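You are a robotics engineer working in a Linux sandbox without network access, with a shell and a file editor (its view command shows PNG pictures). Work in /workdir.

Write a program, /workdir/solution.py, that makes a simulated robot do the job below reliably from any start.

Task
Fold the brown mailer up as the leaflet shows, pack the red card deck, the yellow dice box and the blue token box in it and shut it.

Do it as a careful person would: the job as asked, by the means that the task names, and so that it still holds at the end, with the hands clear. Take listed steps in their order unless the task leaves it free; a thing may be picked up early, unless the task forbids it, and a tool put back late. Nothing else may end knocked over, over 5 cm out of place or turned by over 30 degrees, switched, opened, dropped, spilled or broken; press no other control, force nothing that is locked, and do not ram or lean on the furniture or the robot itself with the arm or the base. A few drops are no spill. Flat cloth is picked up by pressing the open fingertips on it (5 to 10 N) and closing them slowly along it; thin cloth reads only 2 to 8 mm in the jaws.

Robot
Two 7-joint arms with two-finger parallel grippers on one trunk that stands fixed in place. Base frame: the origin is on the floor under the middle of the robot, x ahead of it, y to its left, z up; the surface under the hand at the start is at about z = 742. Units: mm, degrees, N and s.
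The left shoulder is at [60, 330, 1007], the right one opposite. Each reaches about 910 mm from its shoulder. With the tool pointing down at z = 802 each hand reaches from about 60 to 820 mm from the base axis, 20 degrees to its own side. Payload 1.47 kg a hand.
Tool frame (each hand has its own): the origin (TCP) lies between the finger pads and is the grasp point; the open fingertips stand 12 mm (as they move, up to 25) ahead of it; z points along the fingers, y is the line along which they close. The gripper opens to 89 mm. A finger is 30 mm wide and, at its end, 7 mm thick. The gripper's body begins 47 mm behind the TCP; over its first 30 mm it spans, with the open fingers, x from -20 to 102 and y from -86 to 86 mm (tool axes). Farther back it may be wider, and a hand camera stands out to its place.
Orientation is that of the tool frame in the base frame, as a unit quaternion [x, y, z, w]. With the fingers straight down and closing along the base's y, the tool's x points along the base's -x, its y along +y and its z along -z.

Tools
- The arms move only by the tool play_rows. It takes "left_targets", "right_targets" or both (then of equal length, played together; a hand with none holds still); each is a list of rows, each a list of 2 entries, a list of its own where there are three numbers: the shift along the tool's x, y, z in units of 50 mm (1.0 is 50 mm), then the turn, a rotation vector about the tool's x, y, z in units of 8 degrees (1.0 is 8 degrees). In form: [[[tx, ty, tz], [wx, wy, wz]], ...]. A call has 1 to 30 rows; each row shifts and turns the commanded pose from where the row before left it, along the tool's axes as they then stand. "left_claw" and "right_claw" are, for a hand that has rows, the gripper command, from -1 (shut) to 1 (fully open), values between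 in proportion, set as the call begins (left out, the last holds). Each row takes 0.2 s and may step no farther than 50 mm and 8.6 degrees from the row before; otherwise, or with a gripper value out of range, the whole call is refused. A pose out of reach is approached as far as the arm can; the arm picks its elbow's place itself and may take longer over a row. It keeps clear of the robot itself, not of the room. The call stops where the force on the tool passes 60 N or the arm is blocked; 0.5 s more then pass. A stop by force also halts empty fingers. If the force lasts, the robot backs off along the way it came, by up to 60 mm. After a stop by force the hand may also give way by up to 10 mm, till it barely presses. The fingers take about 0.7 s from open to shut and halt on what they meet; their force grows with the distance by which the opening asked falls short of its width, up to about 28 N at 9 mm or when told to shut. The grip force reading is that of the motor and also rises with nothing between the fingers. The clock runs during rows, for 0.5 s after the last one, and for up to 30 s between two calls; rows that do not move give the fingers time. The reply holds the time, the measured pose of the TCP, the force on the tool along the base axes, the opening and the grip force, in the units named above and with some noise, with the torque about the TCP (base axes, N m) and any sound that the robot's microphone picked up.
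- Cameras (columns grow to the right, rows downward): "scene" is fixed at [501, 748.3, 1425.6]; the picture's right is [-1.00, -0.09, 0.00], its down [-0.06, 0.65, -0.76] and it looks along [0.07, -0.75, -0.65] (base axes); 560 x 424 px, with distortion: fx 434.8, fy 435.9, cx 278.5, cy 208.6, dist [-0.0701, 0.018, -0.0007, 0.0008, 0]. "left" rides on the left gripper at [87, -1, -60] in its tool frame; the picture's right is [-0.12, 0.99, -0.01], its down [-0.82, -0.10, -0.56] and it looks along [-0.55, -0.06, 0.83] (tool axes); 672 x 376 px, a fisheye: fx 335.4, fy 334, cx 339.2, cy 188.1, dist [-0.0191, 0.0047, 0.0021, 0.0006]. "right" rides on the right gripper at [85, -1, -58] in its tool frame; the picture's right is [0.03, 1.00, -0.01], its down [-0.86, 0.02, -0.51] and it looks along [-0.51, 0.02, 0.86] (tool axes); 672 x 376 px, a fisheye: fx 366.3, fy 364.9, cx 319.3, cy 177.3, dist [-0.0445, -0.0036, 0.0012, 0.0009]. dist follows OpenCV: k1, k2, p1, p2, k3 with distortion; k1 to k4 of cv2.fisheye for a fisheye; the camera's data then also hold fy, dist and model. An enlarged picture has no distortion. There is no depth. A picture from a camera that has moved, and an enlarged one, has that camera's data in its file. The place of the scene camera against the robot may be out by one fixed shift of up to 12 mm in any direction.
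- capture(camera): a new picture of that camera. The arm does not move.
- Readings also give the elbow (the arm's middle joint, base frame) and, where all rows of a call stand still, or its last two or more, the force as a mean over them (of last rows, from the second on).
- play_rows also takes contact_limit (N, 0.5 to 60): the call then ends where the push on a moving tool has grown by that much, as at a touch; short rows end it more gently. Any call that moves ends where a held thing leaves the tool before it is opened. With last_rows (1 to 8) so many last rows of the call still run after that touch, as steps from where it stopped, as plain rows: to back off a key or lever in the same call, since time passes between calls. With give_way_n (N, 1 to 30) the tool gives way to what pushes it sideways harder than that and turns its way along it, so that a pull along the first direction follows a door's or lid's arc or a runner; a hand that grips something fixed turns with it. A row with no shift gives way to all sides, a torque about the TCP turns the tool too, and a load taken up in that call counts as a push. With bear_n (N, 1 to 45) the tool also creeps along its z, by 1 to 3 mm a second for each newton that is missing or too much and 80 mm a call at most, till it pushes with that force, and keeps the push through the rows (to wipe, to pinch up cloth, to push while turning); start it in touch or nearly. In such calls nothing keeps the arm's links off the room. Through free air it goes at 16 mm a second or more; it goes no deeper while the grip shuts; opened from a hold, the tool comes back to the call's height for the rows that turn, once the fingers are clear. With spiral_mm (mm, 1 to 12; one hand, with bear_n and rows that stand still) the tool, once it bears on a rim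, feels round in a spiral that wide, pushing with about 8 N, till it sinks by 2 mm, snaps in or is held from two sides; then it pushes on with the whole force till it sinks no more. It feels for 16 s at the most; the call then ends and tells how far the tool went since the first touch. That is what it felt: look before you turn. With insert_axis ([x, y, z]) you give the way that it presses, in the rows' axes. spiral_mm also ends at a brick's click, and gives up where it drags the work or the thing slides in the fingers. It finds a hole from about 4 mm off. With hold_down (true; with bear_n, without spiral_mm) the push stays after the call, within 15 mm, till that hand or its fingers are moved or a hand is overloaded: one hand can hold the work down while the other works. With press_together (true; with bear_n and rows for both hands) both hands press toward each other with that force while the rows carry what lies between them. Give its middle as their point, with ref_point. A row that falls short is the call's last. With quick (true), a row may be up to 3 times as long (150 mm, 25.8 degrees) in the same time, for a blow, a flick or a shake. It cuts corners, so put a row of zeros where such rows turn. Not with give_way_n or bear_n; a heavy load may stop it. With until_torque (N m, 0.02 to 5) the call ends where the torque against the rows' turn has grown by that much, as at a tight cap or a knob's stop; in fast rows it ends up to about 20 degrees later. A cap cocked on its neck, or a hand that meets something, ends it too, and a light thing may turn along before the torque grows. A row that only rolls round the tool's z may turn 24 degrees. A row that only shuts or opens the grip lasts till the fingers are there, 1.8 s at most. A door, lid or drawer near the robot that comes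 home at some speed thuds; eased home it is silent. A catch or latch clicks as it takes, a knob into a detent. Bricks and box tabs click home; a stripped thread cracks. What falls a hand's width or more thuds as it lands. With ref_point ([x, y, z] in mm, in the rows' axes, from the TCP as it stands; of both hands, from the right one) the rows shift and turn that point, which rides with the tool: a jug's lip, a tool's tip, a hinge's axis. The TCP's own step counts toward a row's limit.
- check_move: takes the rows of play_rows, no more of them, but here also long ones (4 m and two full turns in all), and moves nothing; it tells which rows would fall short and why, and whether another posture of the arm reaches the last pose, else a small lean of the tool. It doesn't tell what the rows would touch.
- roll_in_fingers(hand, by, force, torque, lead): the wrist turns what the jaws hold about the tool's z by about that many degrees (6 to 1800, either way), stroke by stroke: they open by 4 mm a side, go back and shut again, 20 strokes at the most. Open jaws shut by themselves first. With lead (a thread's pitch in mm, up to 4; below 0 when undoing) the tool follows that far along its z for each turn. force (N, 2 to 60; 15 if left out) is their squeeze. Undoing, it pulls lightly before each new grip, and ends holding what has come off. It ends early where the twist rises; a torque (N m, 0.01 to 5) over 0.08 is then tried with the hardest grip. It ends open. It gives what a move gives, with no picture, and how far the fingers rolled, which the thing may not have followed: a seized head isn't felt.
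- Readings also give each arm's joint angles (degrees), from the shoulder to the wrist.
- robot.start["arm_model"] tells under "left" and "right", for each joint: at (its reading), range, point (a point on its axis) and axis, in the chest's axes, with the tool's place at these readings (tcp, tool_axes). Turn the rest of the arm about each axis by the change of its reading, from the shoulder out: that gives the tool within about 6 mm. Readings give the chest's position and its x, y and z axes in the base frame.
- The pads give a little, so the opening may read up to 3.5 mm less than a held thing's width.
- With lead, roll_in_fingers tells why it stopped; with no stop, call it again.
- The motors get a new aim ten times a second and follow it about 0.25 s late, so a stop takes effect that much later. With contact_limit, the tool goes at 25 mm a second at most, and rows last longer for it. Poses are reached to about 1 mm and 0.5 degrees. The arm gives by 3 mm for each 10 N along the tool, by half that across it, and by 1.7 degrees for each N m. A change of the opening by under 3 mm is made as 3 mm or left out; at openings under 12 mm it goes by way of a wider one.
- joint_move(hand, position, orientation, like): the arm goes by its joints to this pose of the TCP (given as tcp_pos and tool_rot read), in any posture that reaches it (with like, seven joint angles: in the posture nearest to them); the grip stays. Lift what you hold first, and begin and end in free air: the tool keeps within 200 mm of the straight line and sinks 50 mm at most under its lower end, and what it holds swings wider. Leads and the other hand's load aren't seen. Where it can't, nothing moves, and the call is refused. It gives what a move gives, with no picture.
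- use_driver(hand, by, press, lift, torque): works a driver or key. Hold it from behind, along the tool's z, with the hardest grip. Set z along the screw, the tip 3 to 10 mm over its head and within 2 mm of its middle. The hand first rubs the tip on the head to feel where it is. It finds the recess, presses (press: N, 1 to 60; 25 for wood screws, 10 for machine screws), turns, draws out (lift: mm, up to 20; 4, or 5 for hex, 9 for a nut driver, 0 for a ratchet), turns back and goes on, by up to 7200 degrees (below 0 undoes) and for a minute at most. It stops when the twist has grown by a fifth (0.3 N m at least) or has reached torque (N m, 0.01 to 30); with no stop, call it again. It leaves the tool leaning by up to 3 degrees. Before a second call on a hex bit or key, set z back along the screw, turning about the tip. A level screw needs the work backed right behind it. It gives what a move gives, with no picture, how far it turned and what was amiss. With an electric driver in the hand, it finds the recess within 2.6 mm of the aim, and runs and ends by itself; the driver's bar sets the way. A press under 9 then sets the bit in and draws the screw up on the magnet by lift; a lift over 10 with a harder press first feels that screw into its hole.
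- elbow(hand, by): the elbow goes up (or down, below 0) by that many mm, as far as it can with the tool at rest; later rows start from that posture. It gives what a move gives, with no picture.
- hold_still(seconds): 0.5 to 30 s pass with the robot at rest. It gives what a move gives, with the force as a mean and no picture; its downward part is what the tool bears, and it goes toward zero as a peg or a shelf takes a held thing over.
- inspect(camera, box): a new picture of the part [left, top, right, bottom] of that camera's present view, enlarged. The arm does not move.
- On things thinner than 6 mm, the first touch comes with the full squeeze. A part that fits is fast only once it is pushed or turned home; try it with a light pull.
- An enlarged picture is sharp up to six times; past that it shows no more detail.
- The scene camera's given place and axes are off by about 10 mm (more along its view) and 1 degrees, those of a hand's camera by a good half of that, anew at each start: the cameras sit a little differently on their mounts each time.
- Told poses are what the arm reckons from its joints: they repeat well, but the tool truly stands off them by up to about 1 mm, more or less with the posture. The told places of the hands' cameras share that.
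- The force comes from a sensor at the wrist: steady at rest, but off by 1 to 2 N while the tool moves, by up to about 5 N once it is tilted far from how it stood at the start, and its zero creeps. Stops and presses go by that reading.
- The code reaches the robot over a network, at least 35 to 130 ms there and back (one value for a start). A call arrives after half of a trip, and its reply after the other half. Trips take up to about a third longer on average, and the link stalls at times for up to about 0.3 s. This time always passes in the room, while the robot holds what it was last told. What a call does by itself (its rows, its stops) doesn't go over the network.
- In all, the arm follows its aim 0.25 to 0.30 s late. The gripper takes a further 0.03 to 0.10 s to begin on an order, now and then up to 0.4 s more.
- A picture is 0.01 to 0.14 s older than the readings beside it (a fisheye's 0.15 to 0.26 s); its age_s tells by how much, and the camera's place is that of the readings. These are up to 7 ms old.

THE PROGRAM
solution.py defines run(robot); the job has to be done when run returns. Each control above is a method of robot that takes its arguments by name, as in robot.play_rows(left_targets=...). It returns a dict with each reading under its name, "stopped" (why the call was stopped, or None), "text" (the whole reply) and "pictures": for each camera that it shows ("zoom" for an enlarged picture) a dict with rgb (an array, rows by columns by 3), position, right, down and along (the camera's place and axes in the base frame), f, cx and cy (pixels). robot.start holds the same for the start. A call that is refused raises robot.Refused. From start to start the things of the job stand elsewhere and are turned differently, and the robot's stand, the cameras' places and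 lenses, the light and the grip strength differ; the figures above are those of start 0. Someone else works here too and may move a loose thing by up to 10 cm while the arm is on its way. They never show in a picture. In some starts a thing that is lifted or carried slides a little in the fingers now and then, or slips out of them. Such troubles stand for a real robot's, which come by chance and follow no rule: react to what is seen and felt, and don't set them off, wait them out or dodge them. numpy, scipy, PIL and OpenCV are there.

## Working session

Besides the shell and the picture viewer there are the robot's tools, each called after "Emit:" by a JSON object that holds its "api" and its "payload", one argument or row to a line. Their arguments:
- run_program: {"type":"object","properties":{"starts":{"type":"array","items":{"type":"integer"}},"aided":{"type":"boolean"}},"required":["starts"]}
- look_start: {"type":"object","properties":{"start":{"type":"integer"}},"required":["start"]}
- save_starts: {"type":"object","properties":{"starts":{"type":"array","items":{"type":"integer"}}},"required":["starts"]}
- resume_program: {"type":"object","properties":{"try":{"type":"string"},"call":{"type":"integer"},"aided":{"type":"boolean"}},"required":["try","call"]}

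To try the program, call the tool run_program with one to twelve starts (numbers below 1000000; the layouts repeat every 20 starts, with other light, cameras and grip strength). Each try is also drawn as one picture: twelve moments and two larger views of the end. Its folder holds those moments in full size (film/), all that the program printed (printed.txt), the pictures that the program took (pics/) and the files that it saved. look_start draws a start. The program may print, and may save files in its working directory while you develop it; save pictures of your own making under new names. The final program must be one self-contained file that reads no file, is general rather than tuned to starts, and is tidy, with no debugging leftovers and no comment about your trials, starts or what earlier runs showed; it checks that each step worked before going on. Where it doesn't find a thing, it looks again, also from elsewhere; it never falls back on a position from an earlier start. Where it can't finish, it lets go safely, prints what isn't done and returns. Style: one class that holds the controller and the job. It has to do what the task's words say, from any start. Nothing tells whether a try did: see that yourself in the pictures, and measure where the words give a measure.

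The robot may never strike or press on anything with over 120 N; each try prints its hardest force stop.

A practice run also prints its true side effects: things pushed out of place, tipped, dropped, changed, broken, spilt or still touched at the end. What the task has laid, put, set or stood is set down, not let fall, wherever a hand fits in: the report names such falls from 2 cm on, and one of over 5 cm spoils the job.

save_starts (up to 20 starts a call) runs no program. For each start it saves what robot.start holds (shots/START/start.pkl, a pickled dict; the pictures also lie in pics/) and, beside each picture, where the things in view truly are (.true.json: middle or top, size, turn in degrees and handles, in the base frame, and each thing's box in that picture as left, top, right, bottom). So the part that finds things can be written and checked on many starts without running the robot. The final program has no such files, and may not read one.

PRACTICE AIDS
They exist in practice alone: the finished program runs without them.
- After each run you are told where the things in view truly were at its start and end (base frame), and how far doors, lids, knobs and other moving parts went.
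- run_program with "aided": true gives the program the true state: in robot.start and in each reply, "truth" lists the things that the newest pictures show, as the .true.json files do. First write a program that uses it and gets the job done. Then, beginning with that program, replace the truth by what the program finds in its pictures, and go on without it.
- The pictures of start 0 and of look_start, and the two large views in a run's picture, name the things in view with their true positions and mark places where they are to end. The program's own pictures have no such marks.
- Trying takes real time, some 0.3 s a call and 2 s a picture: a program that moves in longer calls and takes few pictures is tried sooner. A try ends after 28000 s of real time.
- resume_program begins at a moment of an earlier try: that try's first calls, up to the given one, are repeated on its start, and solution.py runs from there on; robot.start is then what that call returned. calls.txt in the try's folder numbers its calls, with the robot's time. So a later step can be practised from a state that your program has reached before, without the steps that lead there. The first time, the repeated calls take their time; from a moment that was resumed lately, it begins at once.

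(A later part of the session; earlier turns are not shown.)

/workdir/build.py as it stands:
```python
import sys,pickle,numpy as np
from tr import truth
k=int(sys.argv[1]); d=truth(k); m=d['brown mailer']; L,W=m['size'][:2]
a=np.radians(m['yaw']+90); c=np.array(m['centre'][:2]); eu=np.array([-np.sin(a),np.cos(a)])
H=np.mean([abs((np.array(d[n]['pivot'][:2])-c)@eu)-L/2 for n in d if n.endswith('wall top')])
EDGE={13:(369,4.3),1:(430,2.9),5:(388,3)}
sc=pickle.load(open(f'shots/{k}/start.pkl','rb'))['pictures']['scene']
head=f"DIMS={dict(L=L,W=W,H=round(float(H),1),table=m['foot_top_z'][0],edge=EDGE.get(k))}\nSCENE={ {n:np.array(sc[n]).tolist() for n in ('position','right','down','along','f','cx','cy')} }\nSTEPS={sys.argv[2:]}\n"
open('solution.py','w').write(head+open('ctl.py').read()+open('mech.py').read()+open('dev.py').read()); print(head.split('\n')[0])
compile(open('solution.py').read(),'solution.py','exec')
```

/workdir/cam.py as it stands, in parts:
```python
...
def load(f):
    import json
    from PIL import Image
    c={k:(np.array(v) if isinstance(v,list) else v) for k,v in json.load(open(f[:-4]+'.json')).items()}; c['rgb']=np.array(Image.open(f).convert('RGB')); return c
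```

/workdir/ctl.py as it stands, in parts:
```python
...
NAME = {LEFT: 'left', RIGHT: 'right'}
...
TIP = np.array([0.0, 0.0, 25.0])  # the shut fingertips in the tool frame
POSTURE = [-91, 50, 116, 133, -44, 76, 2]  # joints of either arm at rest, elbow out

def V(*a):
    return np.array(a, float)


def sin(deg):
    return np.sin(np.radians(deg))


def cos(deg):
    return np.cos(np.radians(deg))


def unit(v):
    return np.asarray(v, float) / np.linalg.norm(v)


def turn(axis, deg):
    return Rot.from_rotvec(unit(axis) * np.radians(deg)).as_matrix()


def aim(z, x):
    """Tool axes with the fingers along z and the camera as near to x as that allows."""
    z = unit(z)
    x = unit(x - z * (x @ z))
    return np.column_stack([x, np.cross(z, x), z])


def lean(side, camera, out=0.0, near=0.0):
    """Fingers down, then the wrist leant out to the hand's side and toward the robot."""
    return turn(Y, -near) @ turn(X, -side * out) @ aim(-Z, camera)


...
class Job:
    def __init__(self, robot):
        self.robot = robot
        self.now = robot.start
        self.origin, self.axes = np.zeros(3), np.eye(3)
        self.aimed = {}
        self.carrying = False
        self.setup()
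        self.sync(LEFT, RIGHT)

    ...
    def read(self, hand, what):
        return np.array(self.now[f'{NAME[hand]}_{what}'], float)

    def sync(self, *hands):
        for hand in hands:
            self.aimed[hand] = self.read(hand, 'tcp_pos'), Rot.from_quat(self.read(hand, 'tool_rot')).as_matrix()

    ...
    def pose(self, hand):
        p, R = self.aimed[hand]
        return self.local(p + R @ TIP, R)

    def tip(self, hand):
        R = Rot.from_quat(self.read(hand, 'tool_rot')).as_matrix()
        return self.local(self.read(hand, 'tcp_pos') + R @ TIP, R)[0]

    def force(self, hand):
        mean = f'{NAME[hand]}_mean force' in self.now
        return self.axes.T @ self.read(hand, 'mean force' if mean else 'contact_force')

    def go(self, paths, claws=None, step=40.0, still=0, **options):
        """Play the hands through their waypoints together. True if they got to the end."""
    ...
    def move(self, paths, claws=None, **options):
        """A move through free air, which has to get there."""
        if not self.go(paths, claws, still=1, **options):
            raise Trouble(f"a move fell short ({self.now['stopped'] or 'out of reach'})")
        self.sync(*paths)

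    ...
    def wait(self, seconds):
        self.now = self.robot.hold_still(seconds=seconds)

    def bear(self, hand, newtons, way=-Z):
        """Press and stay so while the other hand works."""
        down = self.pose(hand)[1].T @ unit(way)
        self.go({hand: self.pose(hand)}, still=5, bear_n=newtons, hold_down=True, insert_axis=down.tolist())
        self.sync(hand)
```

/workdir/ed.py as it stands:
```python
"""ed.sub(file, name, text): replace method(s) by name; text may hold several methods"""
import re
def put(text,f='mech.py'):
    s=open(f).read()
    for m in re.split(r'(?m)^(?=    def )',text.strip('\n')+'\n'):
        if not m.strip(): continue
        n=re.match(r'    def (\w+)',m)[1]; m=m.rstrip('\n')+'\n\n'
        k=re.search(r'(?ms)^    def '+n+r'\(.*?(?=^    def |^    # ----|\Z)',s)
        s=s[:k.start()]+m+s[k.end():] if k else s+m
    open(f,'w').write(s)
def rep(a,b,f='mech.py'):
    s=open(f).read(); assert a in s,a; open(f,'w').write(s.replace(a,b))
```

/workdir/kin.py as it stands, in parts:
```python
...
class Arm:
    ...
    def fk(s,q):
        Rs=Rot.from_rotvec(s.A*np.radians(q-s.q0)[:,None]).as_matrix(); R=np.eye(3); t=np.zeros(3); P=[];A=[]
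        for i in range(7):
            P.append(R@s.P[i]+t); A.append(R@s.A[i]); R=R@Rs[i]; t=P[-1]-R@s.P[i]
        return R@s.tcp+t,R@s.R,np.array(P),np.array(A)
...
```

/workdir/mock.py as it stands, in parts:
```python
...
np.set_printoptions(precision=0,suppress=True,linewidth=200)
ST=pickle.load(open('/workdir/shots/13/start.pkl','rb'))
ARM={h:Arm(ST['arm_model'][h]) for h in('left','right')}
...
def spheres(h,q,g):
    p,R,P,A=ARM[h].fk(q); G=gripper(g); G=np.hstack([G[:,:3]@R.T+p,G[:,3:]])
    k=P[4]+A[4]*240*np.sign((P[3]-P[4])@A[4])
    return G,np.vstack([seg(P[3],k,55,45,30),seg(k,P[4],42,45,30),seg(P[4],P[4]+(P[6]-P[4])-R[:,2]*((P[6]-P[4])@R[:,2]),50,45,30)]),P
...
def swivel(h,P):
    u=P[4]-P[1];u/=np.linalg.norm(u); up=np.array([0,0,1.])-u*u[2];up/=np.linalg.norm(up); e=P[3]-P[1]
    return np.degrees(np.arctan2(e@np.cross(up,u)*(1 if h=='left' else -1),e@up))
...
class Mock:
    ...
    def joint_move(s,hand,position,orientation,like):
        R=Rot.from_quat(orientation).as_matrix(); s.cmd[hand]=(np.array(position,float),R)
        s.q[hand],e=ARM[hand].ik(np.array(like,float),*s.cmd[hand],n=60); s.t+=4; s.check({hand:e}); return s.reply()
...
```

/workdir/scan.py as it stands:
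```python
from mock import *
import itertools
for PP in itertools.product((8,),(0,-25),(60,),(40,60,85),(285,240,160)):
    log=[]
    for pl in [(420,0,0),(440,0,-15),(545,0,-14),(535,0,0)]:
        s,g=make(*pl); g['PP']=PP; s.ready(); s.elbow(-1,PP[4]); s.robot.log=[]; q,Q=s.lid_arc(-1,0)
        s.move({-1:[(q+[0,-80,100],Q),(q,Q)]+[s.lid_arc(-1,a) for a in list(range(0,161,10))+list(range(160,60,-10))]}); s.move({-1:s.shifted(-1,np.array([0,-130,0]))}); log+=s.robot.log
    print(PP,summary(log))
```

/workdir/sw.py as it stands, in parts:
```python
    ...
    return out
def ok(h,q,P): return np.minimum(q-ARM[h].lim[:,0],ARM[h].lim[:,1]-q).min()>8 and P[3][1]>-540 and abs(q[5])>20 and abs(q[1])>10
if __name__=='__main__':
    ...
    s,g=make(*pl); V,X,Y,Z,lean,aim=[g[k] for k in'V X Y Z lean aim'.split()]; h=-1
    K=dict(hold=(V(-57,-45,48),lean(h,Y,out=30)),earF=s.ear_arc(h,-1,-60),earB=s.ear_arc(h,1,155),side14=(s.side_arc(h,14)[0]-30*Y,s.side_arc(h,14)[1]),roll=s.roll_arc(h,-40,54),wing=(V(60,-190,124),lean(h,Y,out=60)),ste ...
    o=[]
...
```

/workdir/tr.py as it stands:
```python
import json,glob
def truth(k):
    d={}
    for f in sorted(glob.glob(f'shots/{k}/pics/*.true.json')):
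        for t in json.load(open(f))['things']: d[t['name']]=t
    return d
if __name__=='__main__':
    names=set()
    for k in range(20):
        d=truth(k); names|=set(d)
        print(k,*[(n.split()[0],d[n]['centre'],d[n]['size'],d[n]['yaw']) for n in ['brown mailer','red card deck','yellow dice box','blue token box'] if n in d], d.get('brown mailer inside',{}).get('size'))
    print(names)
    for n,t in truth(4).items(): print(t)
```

View /workdir/v/a.png

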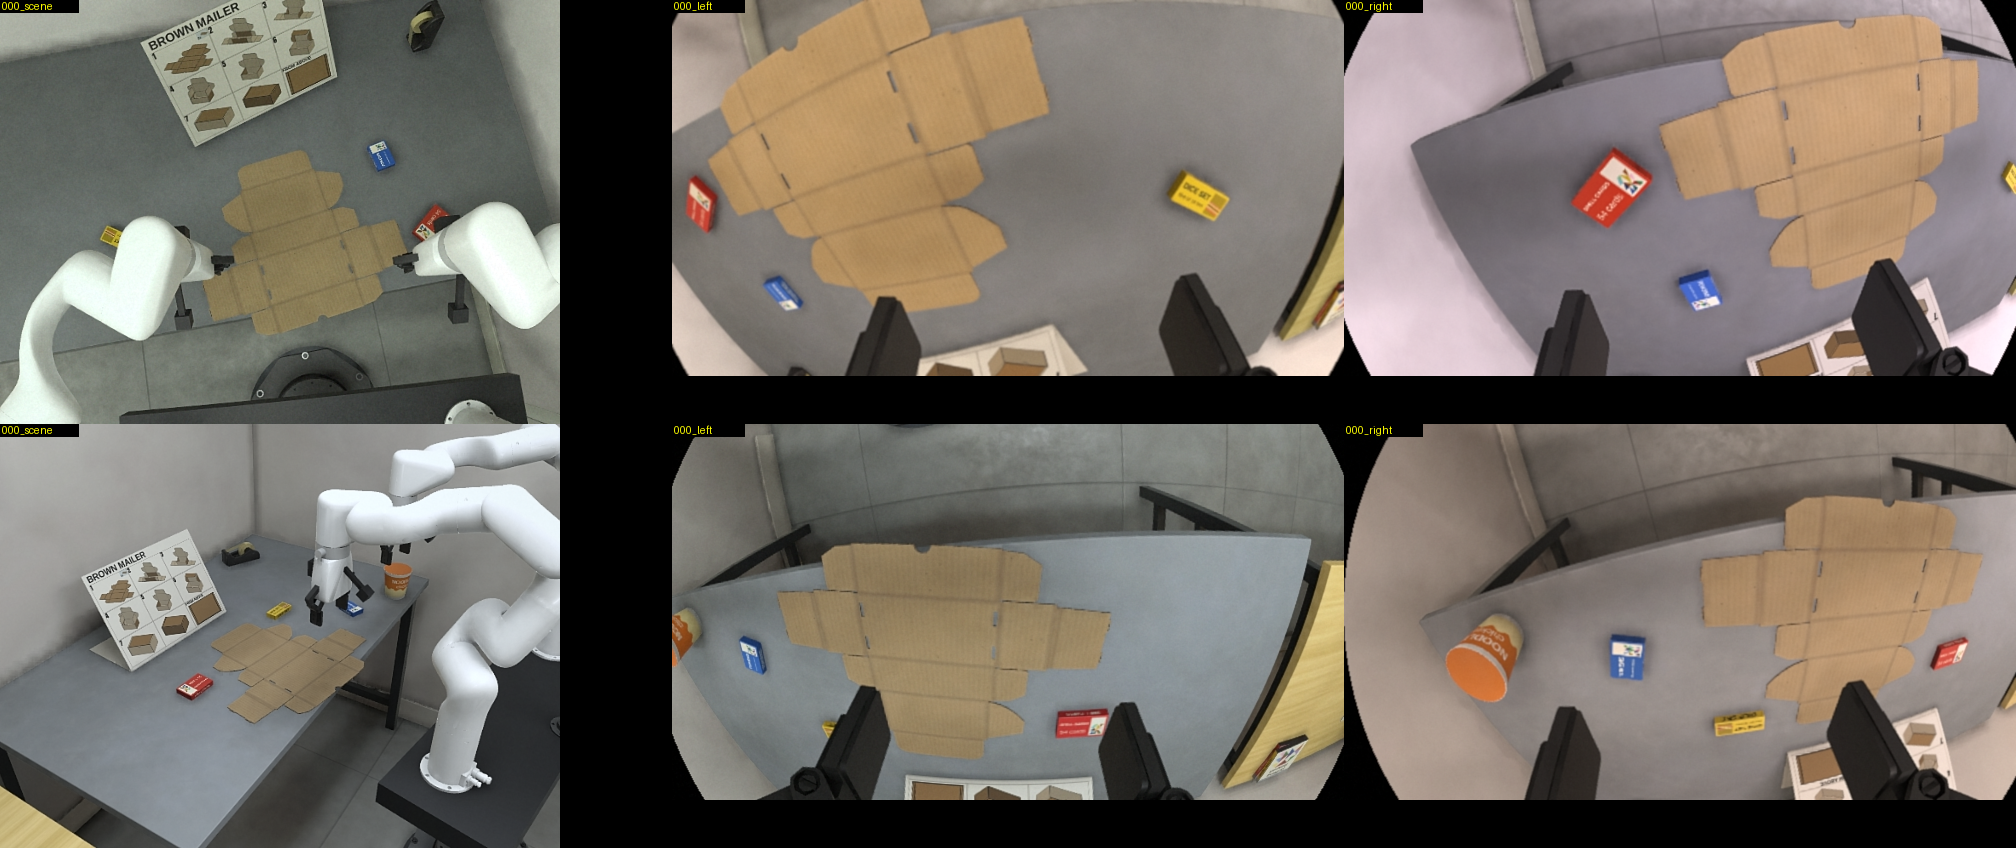

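```bash
cd /workdir && cat runs/040_start17/printed.txt | cut -c1-300; python3 -c "
from mock import *
q=np.array([-86.7,54.1,112.2,138.3,-54.8,65.8,-12.3])
G,A,P=spheres('right',q,0)
print(P); print(A[A[:,1].argmin()])
print(ARM['right'].fk(q)[0], swivel('right',P))
q=np.array([-91,50,116,133,-44,76,2.])
G,A,P=spheres('right',q,0)
print(P);print(swivel('right',P))
from tr import truth
for k in range(20):
    d=truth(k); m=d['brown mailer']
    print(k,m['centre'],round(m['yaw']+90),[ (n[:14],[round(x) for x in t['centre'][:2]],round(t.get('yaw',0))) for n,t in d.items() if 'mailer' not in n and 'centre' in t])
"
```

```text
== look after call 0
== let_go(-1) after call 0
== retire(-1) after call 2
== look after call 4
== steady(-1) after call 4
   # 5 ['the right forearm leant on something, up to 85 N', 'hardest press of base, trunk or arm so far: 79 N', 'stopped in row 5 (right hand): the arm was blocked (forearm on something outside); the commanded pose is now t']
TROUBLE a move fell short (stopped in row 5 (right hand): the arm was blocked (forearm on something outside); the commanded pose is now the measured one)
[5 13s] at l:[-156.7  104.9  281.8] f[0.  0.1 0. ] o89 r:[-107.3 -455.4  176.7] f[ 0.  -0.2  0. ] o0  M=[ 0.  0. -2.] 0.0 t0
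   joints [-47.7 -32.5  35.6 128.3  18.5  79.7 159.8] [-86.7  54.1 112.2 138.3 -54.8  65.8 -12.3]
[[  60. -330. 1007.]
 [  60. -330. 1007.]
 [  74. -567. 1179.]
 [ 122. -553. 1195.]
 [ 372. -309. 1163.]
 [ 372. -309. 1163.]
 [ 430. -237. 1081.]]
[ 122. -553. 1195.   55.]
[ 455. -220.  935.] 56.88624695099424
[[  60. -330. 1007.]
 [  60. -330. 1007.]
 [  56. -554. 1195.]
 [ 104. -541. 1213.]
 [ 380. -324. 1201.]
 [ 380. -324. 1201.]
 [ 435. -265. 1108.]]
53.64906423322621
0 [495.0, 3.0, 743.0] 40 [('red card deck', [476, 301], -136), ('yellow dice bo', [572, -310], -157), ('blue token box', [754, -122], -141)]
1 [529.0, -87.0, 732.0] -3 [('red card deck', [639, 283], 34), ('yellow dice bo', [715, -290], -2), ('blue token box', [616, -442], -3)]
2 [563.0, 63.0, 735.0] 32 [('red card deck', [647, -353], 108), ('yellow dice bo', [644, -247], 19), ('blue token box', [672, 356], -144)]
3 [553.0, -158.0, 743.0] -10 [('red card deck', [626, -414], 124), ('yellow dice bo', [468, -482], -12), ('blue token box', [826, 52], -38), ('energy drink c', [411, -677], 9)]
4 [586.0, 144.0, 743.0] 1 [('red card deck', [473, -225], 118), ('yellow dice bo', [685, -250], -68), ('blue token box', [714, 395], -130), ('energy drink c', [457, -413], -53)]
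5 [556.0, 121.0, 748.0] -41 [('red card deck', [696, 382], 149), ('yellow dice bo', [654, -205], 172), ('blue token box', [506, -250], -125)]
6 [466.0, -199.0, 747.0] -22 [('red card deck', [525, -533], -69), ('yellow dice bo', [788, 15], 160), ('blue token box', [556, -422], -21)]
7 [551.0, 101.0, 741.0] 24 [('red card deck', [607, -235], 20), ('yellow dice bo', [624, 408], 63), ('blue token box', [774, -74], 161)]
8 [520.0, -38.0, 733.0] -32 [('red card deck', [682, 248], -121), ('yellow dice bo', [418, -390], -47), ('blue token box', [605, -364], 143), ('canister', [397, -588], -68)]
9 [496.0, -46.0, 733.0] 29 [('red card deck', [672, 263], 72), ('yellow dice bo', [515, -329], -148), ('blue token box', [707, -283], 68)]
10 [478.0, -56.0, 750.0] -7 [('red card deck', [624, 282], 87), ('yellow dice bo', [506, -480], -95), ('blue token box', [625, -348], -141)]
11 [588.0, -18.0, 738.0] -28 [('red card deck', [704, 298], 112), ('yellow dice bo', [849, -301], 179), ('blue token box', [671, -403], 51)]
12 [555.0, -46.0, 748.0] -17 [('red card deck', [728, -399], -27), ('yellow dice bo', [525, 363], -9), ('blue token box', [638, -293], -155)]
13 [457.0, 5.0, 735.0] 12 [('red card deck', [532, -316], 134), ('yellow dice bo', [571, 452], 62), ('blue token box', [725, -213], 17)]
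14 [512.0, 91.0, 736.0] 26 [('red card deck', [676, 393], -78), ('yellow dice bo', [473, -287], 3), ('blue token box', [684, -297], -49)]
15 [533.0, -137.0, 743.0] 42 [('red card deck', [657, -430], 123), ('yellow dice bo', [475, -411], 25), ('blue token box', [766, 222], -180)]
16 [499.0, -126.0, 736.0] 1 [('red card deck', [664, 124], 80), ('yellow dice bo', [532, -520], -47), ('blue token box', [397, -498], 50)]
17 [566.0, 239.0, 732.0] 0 [('red card deck', [739, 499], 95), ('yellow dice bo', [832, 37], -87), ('blue token box', [657, -134], 168)]
18 [564.0, 108.0, 740.0] -17 [('red card deck', [704, 424], -142), ('yellow dice bo', [573, -216], -112), ('blue token box', [714, -284], -47)]
19 [480.0, -239.0, 733.0] 5 [('red card deck', [524, -528], 156), ('yellow dice bo', [637, 132], -77), ('blue token box', [623, -437], -178)]
```

```bash
cd /workdir
sed -i 's/P\[3\]\[1\]>-540/min(P[3][1],P[4][1],P[2][1]+10)>-515/; s/for pl in \[(480,-100,0).*\]:$/for pl in eval(sys.argv[1]):/' sw.py && sed -i 's/wing=(V(60,-190,124),lean(h,Y,out=60))/w88=(V(60,-190,124),lean(h,Y,out=88)),w60=(V(60,-190,124),lean(h,Y,out=60))/' sw.py && time python3 sw.py "[(500,0,-20),(500,0,-35),(560,0,-20),(560,0,-35),(560,0,-50),(620,0,-35),(560,-100,-35),(560,-100,-50),(560,100,-20),(560,100,-35),(500,-100,-35),(500,100,-35)]"
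```

```text
(500, 0, -20)    hold -26.. 52 | earF     none | earB  32.. 54 | side14     none | roll -26..117 | w88 -27.. 27 | w60 -29.. 38 | steady     none | look  12..130
(500, 0, -35)    hold  40.. 59 | earF  32.. 56 | earB  26.. 56 | side14     none | roll  12..117 | w88     none | w60     none | steady     none | look  12..132
(560, 0, -20)    hold -25.. 57 | earF     none | earB  32.. 61 | side14     none | roll -25..121 | w88 -26.. 30 | w60 -26.. 38 | steady     none | look   6..134
(560, 0, -35)    hold -29.. 62 | earF  45.. 54 | earB  25.. 64 | side14     none | roll -26..118 | w88     none | w60     none | steady     none | look   7..132
(560, 0, -50)    hold  32..110 | earF   6.. 72 | earB  15.. 72 | side14     none | roll -29..118 | w88     none | w60     none | steady  40.. 47 | look   6..133
(620, 0, -35)    hold -28.. 72 | earF  55.. 59 | earB  25..107 | side14     none | roll -28..123 | w88 -28..  7 | w60     none | steady     none | look   9..132
(560, -100, -35) hold -28.. -9 | earF     none | earB  32.. 45 | side14     none | roll -28.. 44 | w88 -28.. 23 | w60  13.. 35 | steady     none | look  10..132
(560, -100, -50) hold  37.. 47 | earF  26.. 50 | earB  23.. 47 | side14     none | roll  10.. 45 | w88  12.. 12 | w60     none | steady     none | look  10..134
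(560, 100, -20)  hold -27..110 | earF  63.. 68 | earB  26..108 | side14     none | roll -26..123 | w88 -27.. 43 | w60 -28.. 34 | steady     none | look  13..131
(560, 100, -35)  hold -28..108 | earF  33..103 | earB  18..111 | side14     none | roll -27..119 | w88     none | w60     none | steady  57.. 61 | look  13..133
(500, -100, -35) hold     none | earF     none | earB  34.. 43 | side14  94..114 | roll   3.. 41 | w88  22.. 26 | w60   8.. 40 | steady     none | look  18..134
(500, 100, -35)  hold  36..110 | earF  16..104 | earB  19..108 | side14     none | roll -27..117 | w88     none | w60     none | steady  49.. 56 | look   5..131
real	0m5.690s
user	0m5.797s
sys	0m0.047s
```

```bash
cd /workdir && mkdir -p old && cp ctl.py mech.py dev.py build.py mock.py old/ && mv e1.py e2.py e3.py lib.py ctl_v1.py mech_v1.py edge.py geo.py scan.py old/ 2>/dev/null; python3 - <<'E'
s=open('old/ctl.py').read()
s=s.replace("POSTURE = [-91, 50, 116, 133, -44, 76, 2]  # joints of either arm at rest, elbow out","POSTURE = [-91, 50, 116, 133, -44, 76, 2]  # joints of either arm, elbow out, from which postures are sought")
s=s.replace("        self.aimed = {}\n","        self.arms = robot.start['arm_model']\n        self.aimed = {}\n")
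s+='''    def skeleton(self, hand, joints):
        """The TCP, the tool's axes and each joint's point and axis at these joint angles (base frame)."""
        arm = self.arms[NAME[hand]]
        R, t, points, axes = np.eye(3), V(*self.now['chest position']), [], []
        for point, axis, angle in zip(arm['point'], arm['axis'], joints - V(*arm['at'])):
            points.append(R @ point + t)
            axes.append(R @ unit(axis))
            R = R @ turn(axis, angle)
            t = points[-1] - R @ point
        return R @ arm['tcp'] + t, R @ np.transpose(arm['tool_axes']), np.array(points), np.array(axes)

    def posture(self, hand, tcp, R, elbow):
        """Joint angles for a pose (base frame) with the elbow so far outside the shoulder."""
        joints = V(*POSTURE)
        first, start = self.skeleton(hand, joints)[:2]
        spin = Rot.from_matrix(R @ start.T).as_rotvec()
        for f in np.minimum(np.arange(1, 26) / 15, 1):
            p, Q, points, axes = self.skeleton(hand, joints)
            miss = np.r_[(first + f * (tcp - first) - p) / 300,
                         Rot.from_matrix(Rot.from_rotvec(f * spin).as_matrix() @ start @ Q.T).as_rotvec(),
                         f * (points[0, 1] + hand * elbow - points[3, 1]) / 600]
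            J = np.vstack([np.cross(axes, p - points).T / 300, axes.T,
                           np.cross(axes, points[3] - points)[:, 1] * (np.arange(7) < 3) / 600])
            joints += np.degrees(J.T @ np.linalg.solve(J @ J.T + 3e-3 * np.eye(7), miss))
        return joints

    def travel(self, hand, p, R, elbow=130):
        """Go by the joints through free air, into a posture from which the wrist turns freely."""
        tcp, R = self.origin + self.axes @ (p - R @ TIP), self.axes @ R
        like = self.posture(hand, tcp, R, elbow)
        if np.abs(like - self.read(hand, 'joint angles')).max() > 2:
            self.now = self.robot.joint_move(hand=NAME[hand], position=tcp.tolist(), like=like.tolist(),
                                             orientation=Rot.from_matrix(R).as_quat().tolist())
            self.sync(hand)

'''
open('ctl.py','w').write(s)
open('solution.py','w').write(s+'''
    def setup(self):
        pass
import pickle
def run(robot):
    s=Job(robot); T={t['name']:t for t in robot.start['truth']}; m=T['brown mailer']; table=m['foot_top_z'][0]
    D=dict(views=[],start=robot.start); y=np.clip(m['centre'][1],-100,100)
    def snap(h,tag):
        s.wait(0.5); c=robot.capture(camera=NAME[h])['pictures'][NAME[h]]
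        D['views'].append(dict(c,name=NAME[h],tag=tag,now={k:v for k,v in s.now.items() if k!='pictures'}))
        print(tag,h,s.now['time'],s.read(h,'joint angles'),s.read(h,'elbow'))
    rest=lambda h:s.travel(h,V(420,y+h*210,table+320),aim(-Z,-X-h*0.2*Y))
    s.go({h:s.pose(h) for h in NAME},{h:0 for h in NAME})
    for h in ((1,-1) if y>0 else (-1,1)): rest(h)
    for h in NAME:
        snap(h,'rest')
        s.travel(h,V(560,y+h*110,table+270),lean(h,-h*Y,out=30)); snap(h,'in')
        s.travel(h,V(620,y+h*90,table+280),lean(h,X,near=20)); snap(h,'far')
        if h==1:
            for b in ([96,0,336,188],[336,0,576,188],[96,188,336,376],[336,188,576,376]):
                D['views'].append(dict(robot.inspect(camera='left',box=b)['pictures']['zoom'],name='left',tag='zoom',now=D['views'][-1]['now']))
        R=aim(-Z,-h*Y); p=V(*m['centre'][:2],table)
        s.travel(h,p+150*Z,R); s.move({h:(p+20*Z,R)}); s.go({h:(p-10*Z,R)},step=2,contact_limit=3); print('touch',s.tip(h),s.force(h),table,s.now['stopped'])
        s.bear(h,5); print('bear',s.tip(h),s.force(h)); D[h]=s.tip(h)
        s.move({h:(p+150*Z,R)}); rest(h)
    D['views'].append(dict(robot.capture(camera='scene')['pictures']['scene'],name='scene',tag='scene',now={k:v for k,v in s.now.items() if k!='pictures'}))
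    pickle.dump(D,open('data.pkl','wb'))
''')
compile(open('solution.py').read(),'s','exec')
import pickle,numpy as np
np.set_printoptions(precision=0,suppress=True)
g={}; exec(open('solution.py').read(),g); globals().update(g)
class Rb: start=pickle.load(open('shots/13/start.pkl','rb'))
j=Job(Rb)
for y in(-100,100):
  for h in(1,-1):
    for p,R in((V(420,y+h*210,1060),aim(-Z,-X-h*0.2*Y)),(V(560,y+h*110,1010),lean(h,-h*Y,out=30)),(V(620,y+h*90,1020),lean(h,X,near=20))):
        q=j.posture(h,p-R@TIP,R,130); k=j.skeleton(h,q); print(y,h,q,k[0]-p+R@TIP,k[2][3])
E
```

```text
-100 1 [ -57.   44.  118.  106.  -38.   96. -104.] [-0.  0. -0.] [ 201.  460. 1234.]
-100 1 [-40.  65. 101.  97. -49.  71. -32.] [-0.  0. -0.] [ 293.  460. 1139.]
-100 1 [ -31.   73.  121.   86. -100.  101.   81.] [ 61. 145.  89.] [ 316.  434. 1117.]
-100 -1 [-120.   34.  139.  119.  -22.   88. -144.] [0. 0. 0.] [  26. -460. 1272.]
-100 -1 [-75.  30.  89. 107.  -1.  66. -77.] [ 0. -0.  0.] [ 150. -460. 1259.]
-100 -1 [-58.  40.  97. 103. -55.  71.  49.] [-0. -0. -0.] [ 202. -460. 1234.]
100 1 [-120.   34.  139.  119.  -22.   88. -144.] [ 0. -0.  0.] [  26.  460. 1272.]
100 1 [-75.  30.  89. 107.  -1.  66. -77.] [ 0.  0. -0.] [ 150.  460. 1259.]
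100 1 [-58.  40.  97. 103. -55.  71.  49.] [-0.  0. -0.] [ 202.  460. 1234.]
100 -1 [ -57.   44.  118.  106.  -38.   96. -104.] [-0. -0. -0.] [ 201. -460. 1234.]
100 -1 [-40.  65. 101.  97. -49.  71. -31.] [-0. -0. -0.] [ 293. -460. 1139.]
100 -1 [ -31.   73.  121.   86. -100.  101.   81.] [  61. -146.   89.] [ 316. -434. 1116.]
```

```bash
cd /workdir && python3 - <<'E'
from ed import *
T='''
    def posture(self, hand, tcp, R, swivel):
        """Joint angles for a pose (base frame) with the elbow swung outward by so many degrees."""
        joints = V(*POSTURE)
        first, start = self.skeleton(hand, joints)[:2]
        spin = Rot.from_matrix(R @ start.T).as_rotvec()
        for f in np.minimum(np.arange(1, 26) / 15, 1):
            p, Q, points, axes = self.skeleton(hand, joints)
            reach, elbow = unit(points[4] - points[1]), points[3] - points[1]
            out = hand * unit(np.cross(Z, reach))
            swing = cos(swivel) * out - sin(swivel) * hand * np.cross(reach, out)
            miss = np.r_[(first + f * (tcp - first) - p) / 300,
                         Rot.from_matrix(Rot.from_rotvec(f * spin).as_matrix() @ start @ Q.T).as_rotvec(),
                         -f * (elbow @ swing) / 400]
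            J = np.vstack([np.cross(axes, p - points).T / 300, axes.T,
                           np.cross(axes, points[3] - points) @ swing * (np.arange(7) < 3) / 400])
            joints += np.degrees(J.T @ np.linalg.solve(J @ J.T + 3e-3 * np.eye(7), miss))
        return joints

    def travel(self, hand, p, R, swivel=30):
        """Go by the joints through free air, into a posture from which the wrist turns freely."""
        tcp, R = self.origin + self.axes @ (p - R @ TIP), self.axes @ R
        like = self.posture(hand, tcp, R, swivel)
        if np.abs(like - self.read(hand, 'joint angles')).max() > 2:
            self.now = self.robot.joint_move(hand=NAME[hand], position=tcp.tolist(), like=like.tolist(),
                                             orientation=Rot.from_matrix(R).as_quat().tolist())
            self.sync(hand)
'''
put(T,'ctl.py'); put(T,'solution.py')
import pickle,numpy as np
np.set_printoptions(precision=0,suppress=True)
g={}; exec(open('solution.py').read(),g); globals().update(g)
class Rb: start=pickle.load(open('shots/13/start.pkl','rb'))
j=Job(Rb)
for y in(-100,100):
  for h in(-1,):
    for p,R in((V(420,y+h*210,1060),aim(-Z,-X-h*0.2*Y)),(V(560,y+h*110,1010),lean(h,-h*Y,out=30)),(V(620,y+h*90,1020),lean(h,X,near=20))):
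        q=j.posture(h,p-R@TIP,R,30); k=j.skeleton(h,q); print(y,h,q,k[0]-p+R@TIP,k[2][3])
E
tail -5 solution.py
```

```text
-100 -1 [-124.   32.  141.  119.  -19.   87. -146.] [-0. -0.  0.] [  20. -448. 1277.]
-100 -1 [-74.  26.  87. 106.   4.  66. -81.] [-0.  0. -0.] [ 146. -443. 1269.]
-100 -1 [-60.  26.  89. 105. -40.  60.  41.] [ 0. -0. -0.] [ 169. -414. 1271.]
100 -1 [ -76.   26.  122.  108.  -22.   86. -118.] [-0. -0.  0.] [ 128. -417. 1283.]
100 -1 [-38.  28.  73. 100.  -1.  56. -60.] [-0. -0.  0.] [ 210. -383. 1258.]
100 -1 [ -6.  32.  58.  81. -43.  70.  56.] [-0. -0. -0.] [ 242. -304. 1241.]
        s.travel(h,p+150*Z,R); s.move({h:(p+20*Z,R)}); s.go({h:(p-10*Z,R)},step=2,contact_limit=3); print('touch',s.tip(h),s.force(h),table,s.now['stopped'])
        s.bear(h,5); print('bear',s.tip(h),s.force(h)); D[h]=s.tip(h)
        s.move({h:(p+150*Z,R)}); rest(h)
    D['views'].append(dict(robot.capture(camera='scene')['pictures']['scene'],name='scene',tag='scene',now={k:v for k,v in s.now.items() if k!='pictures'}))
    pickle.dump(D,open('data.pkl','wb'))
```

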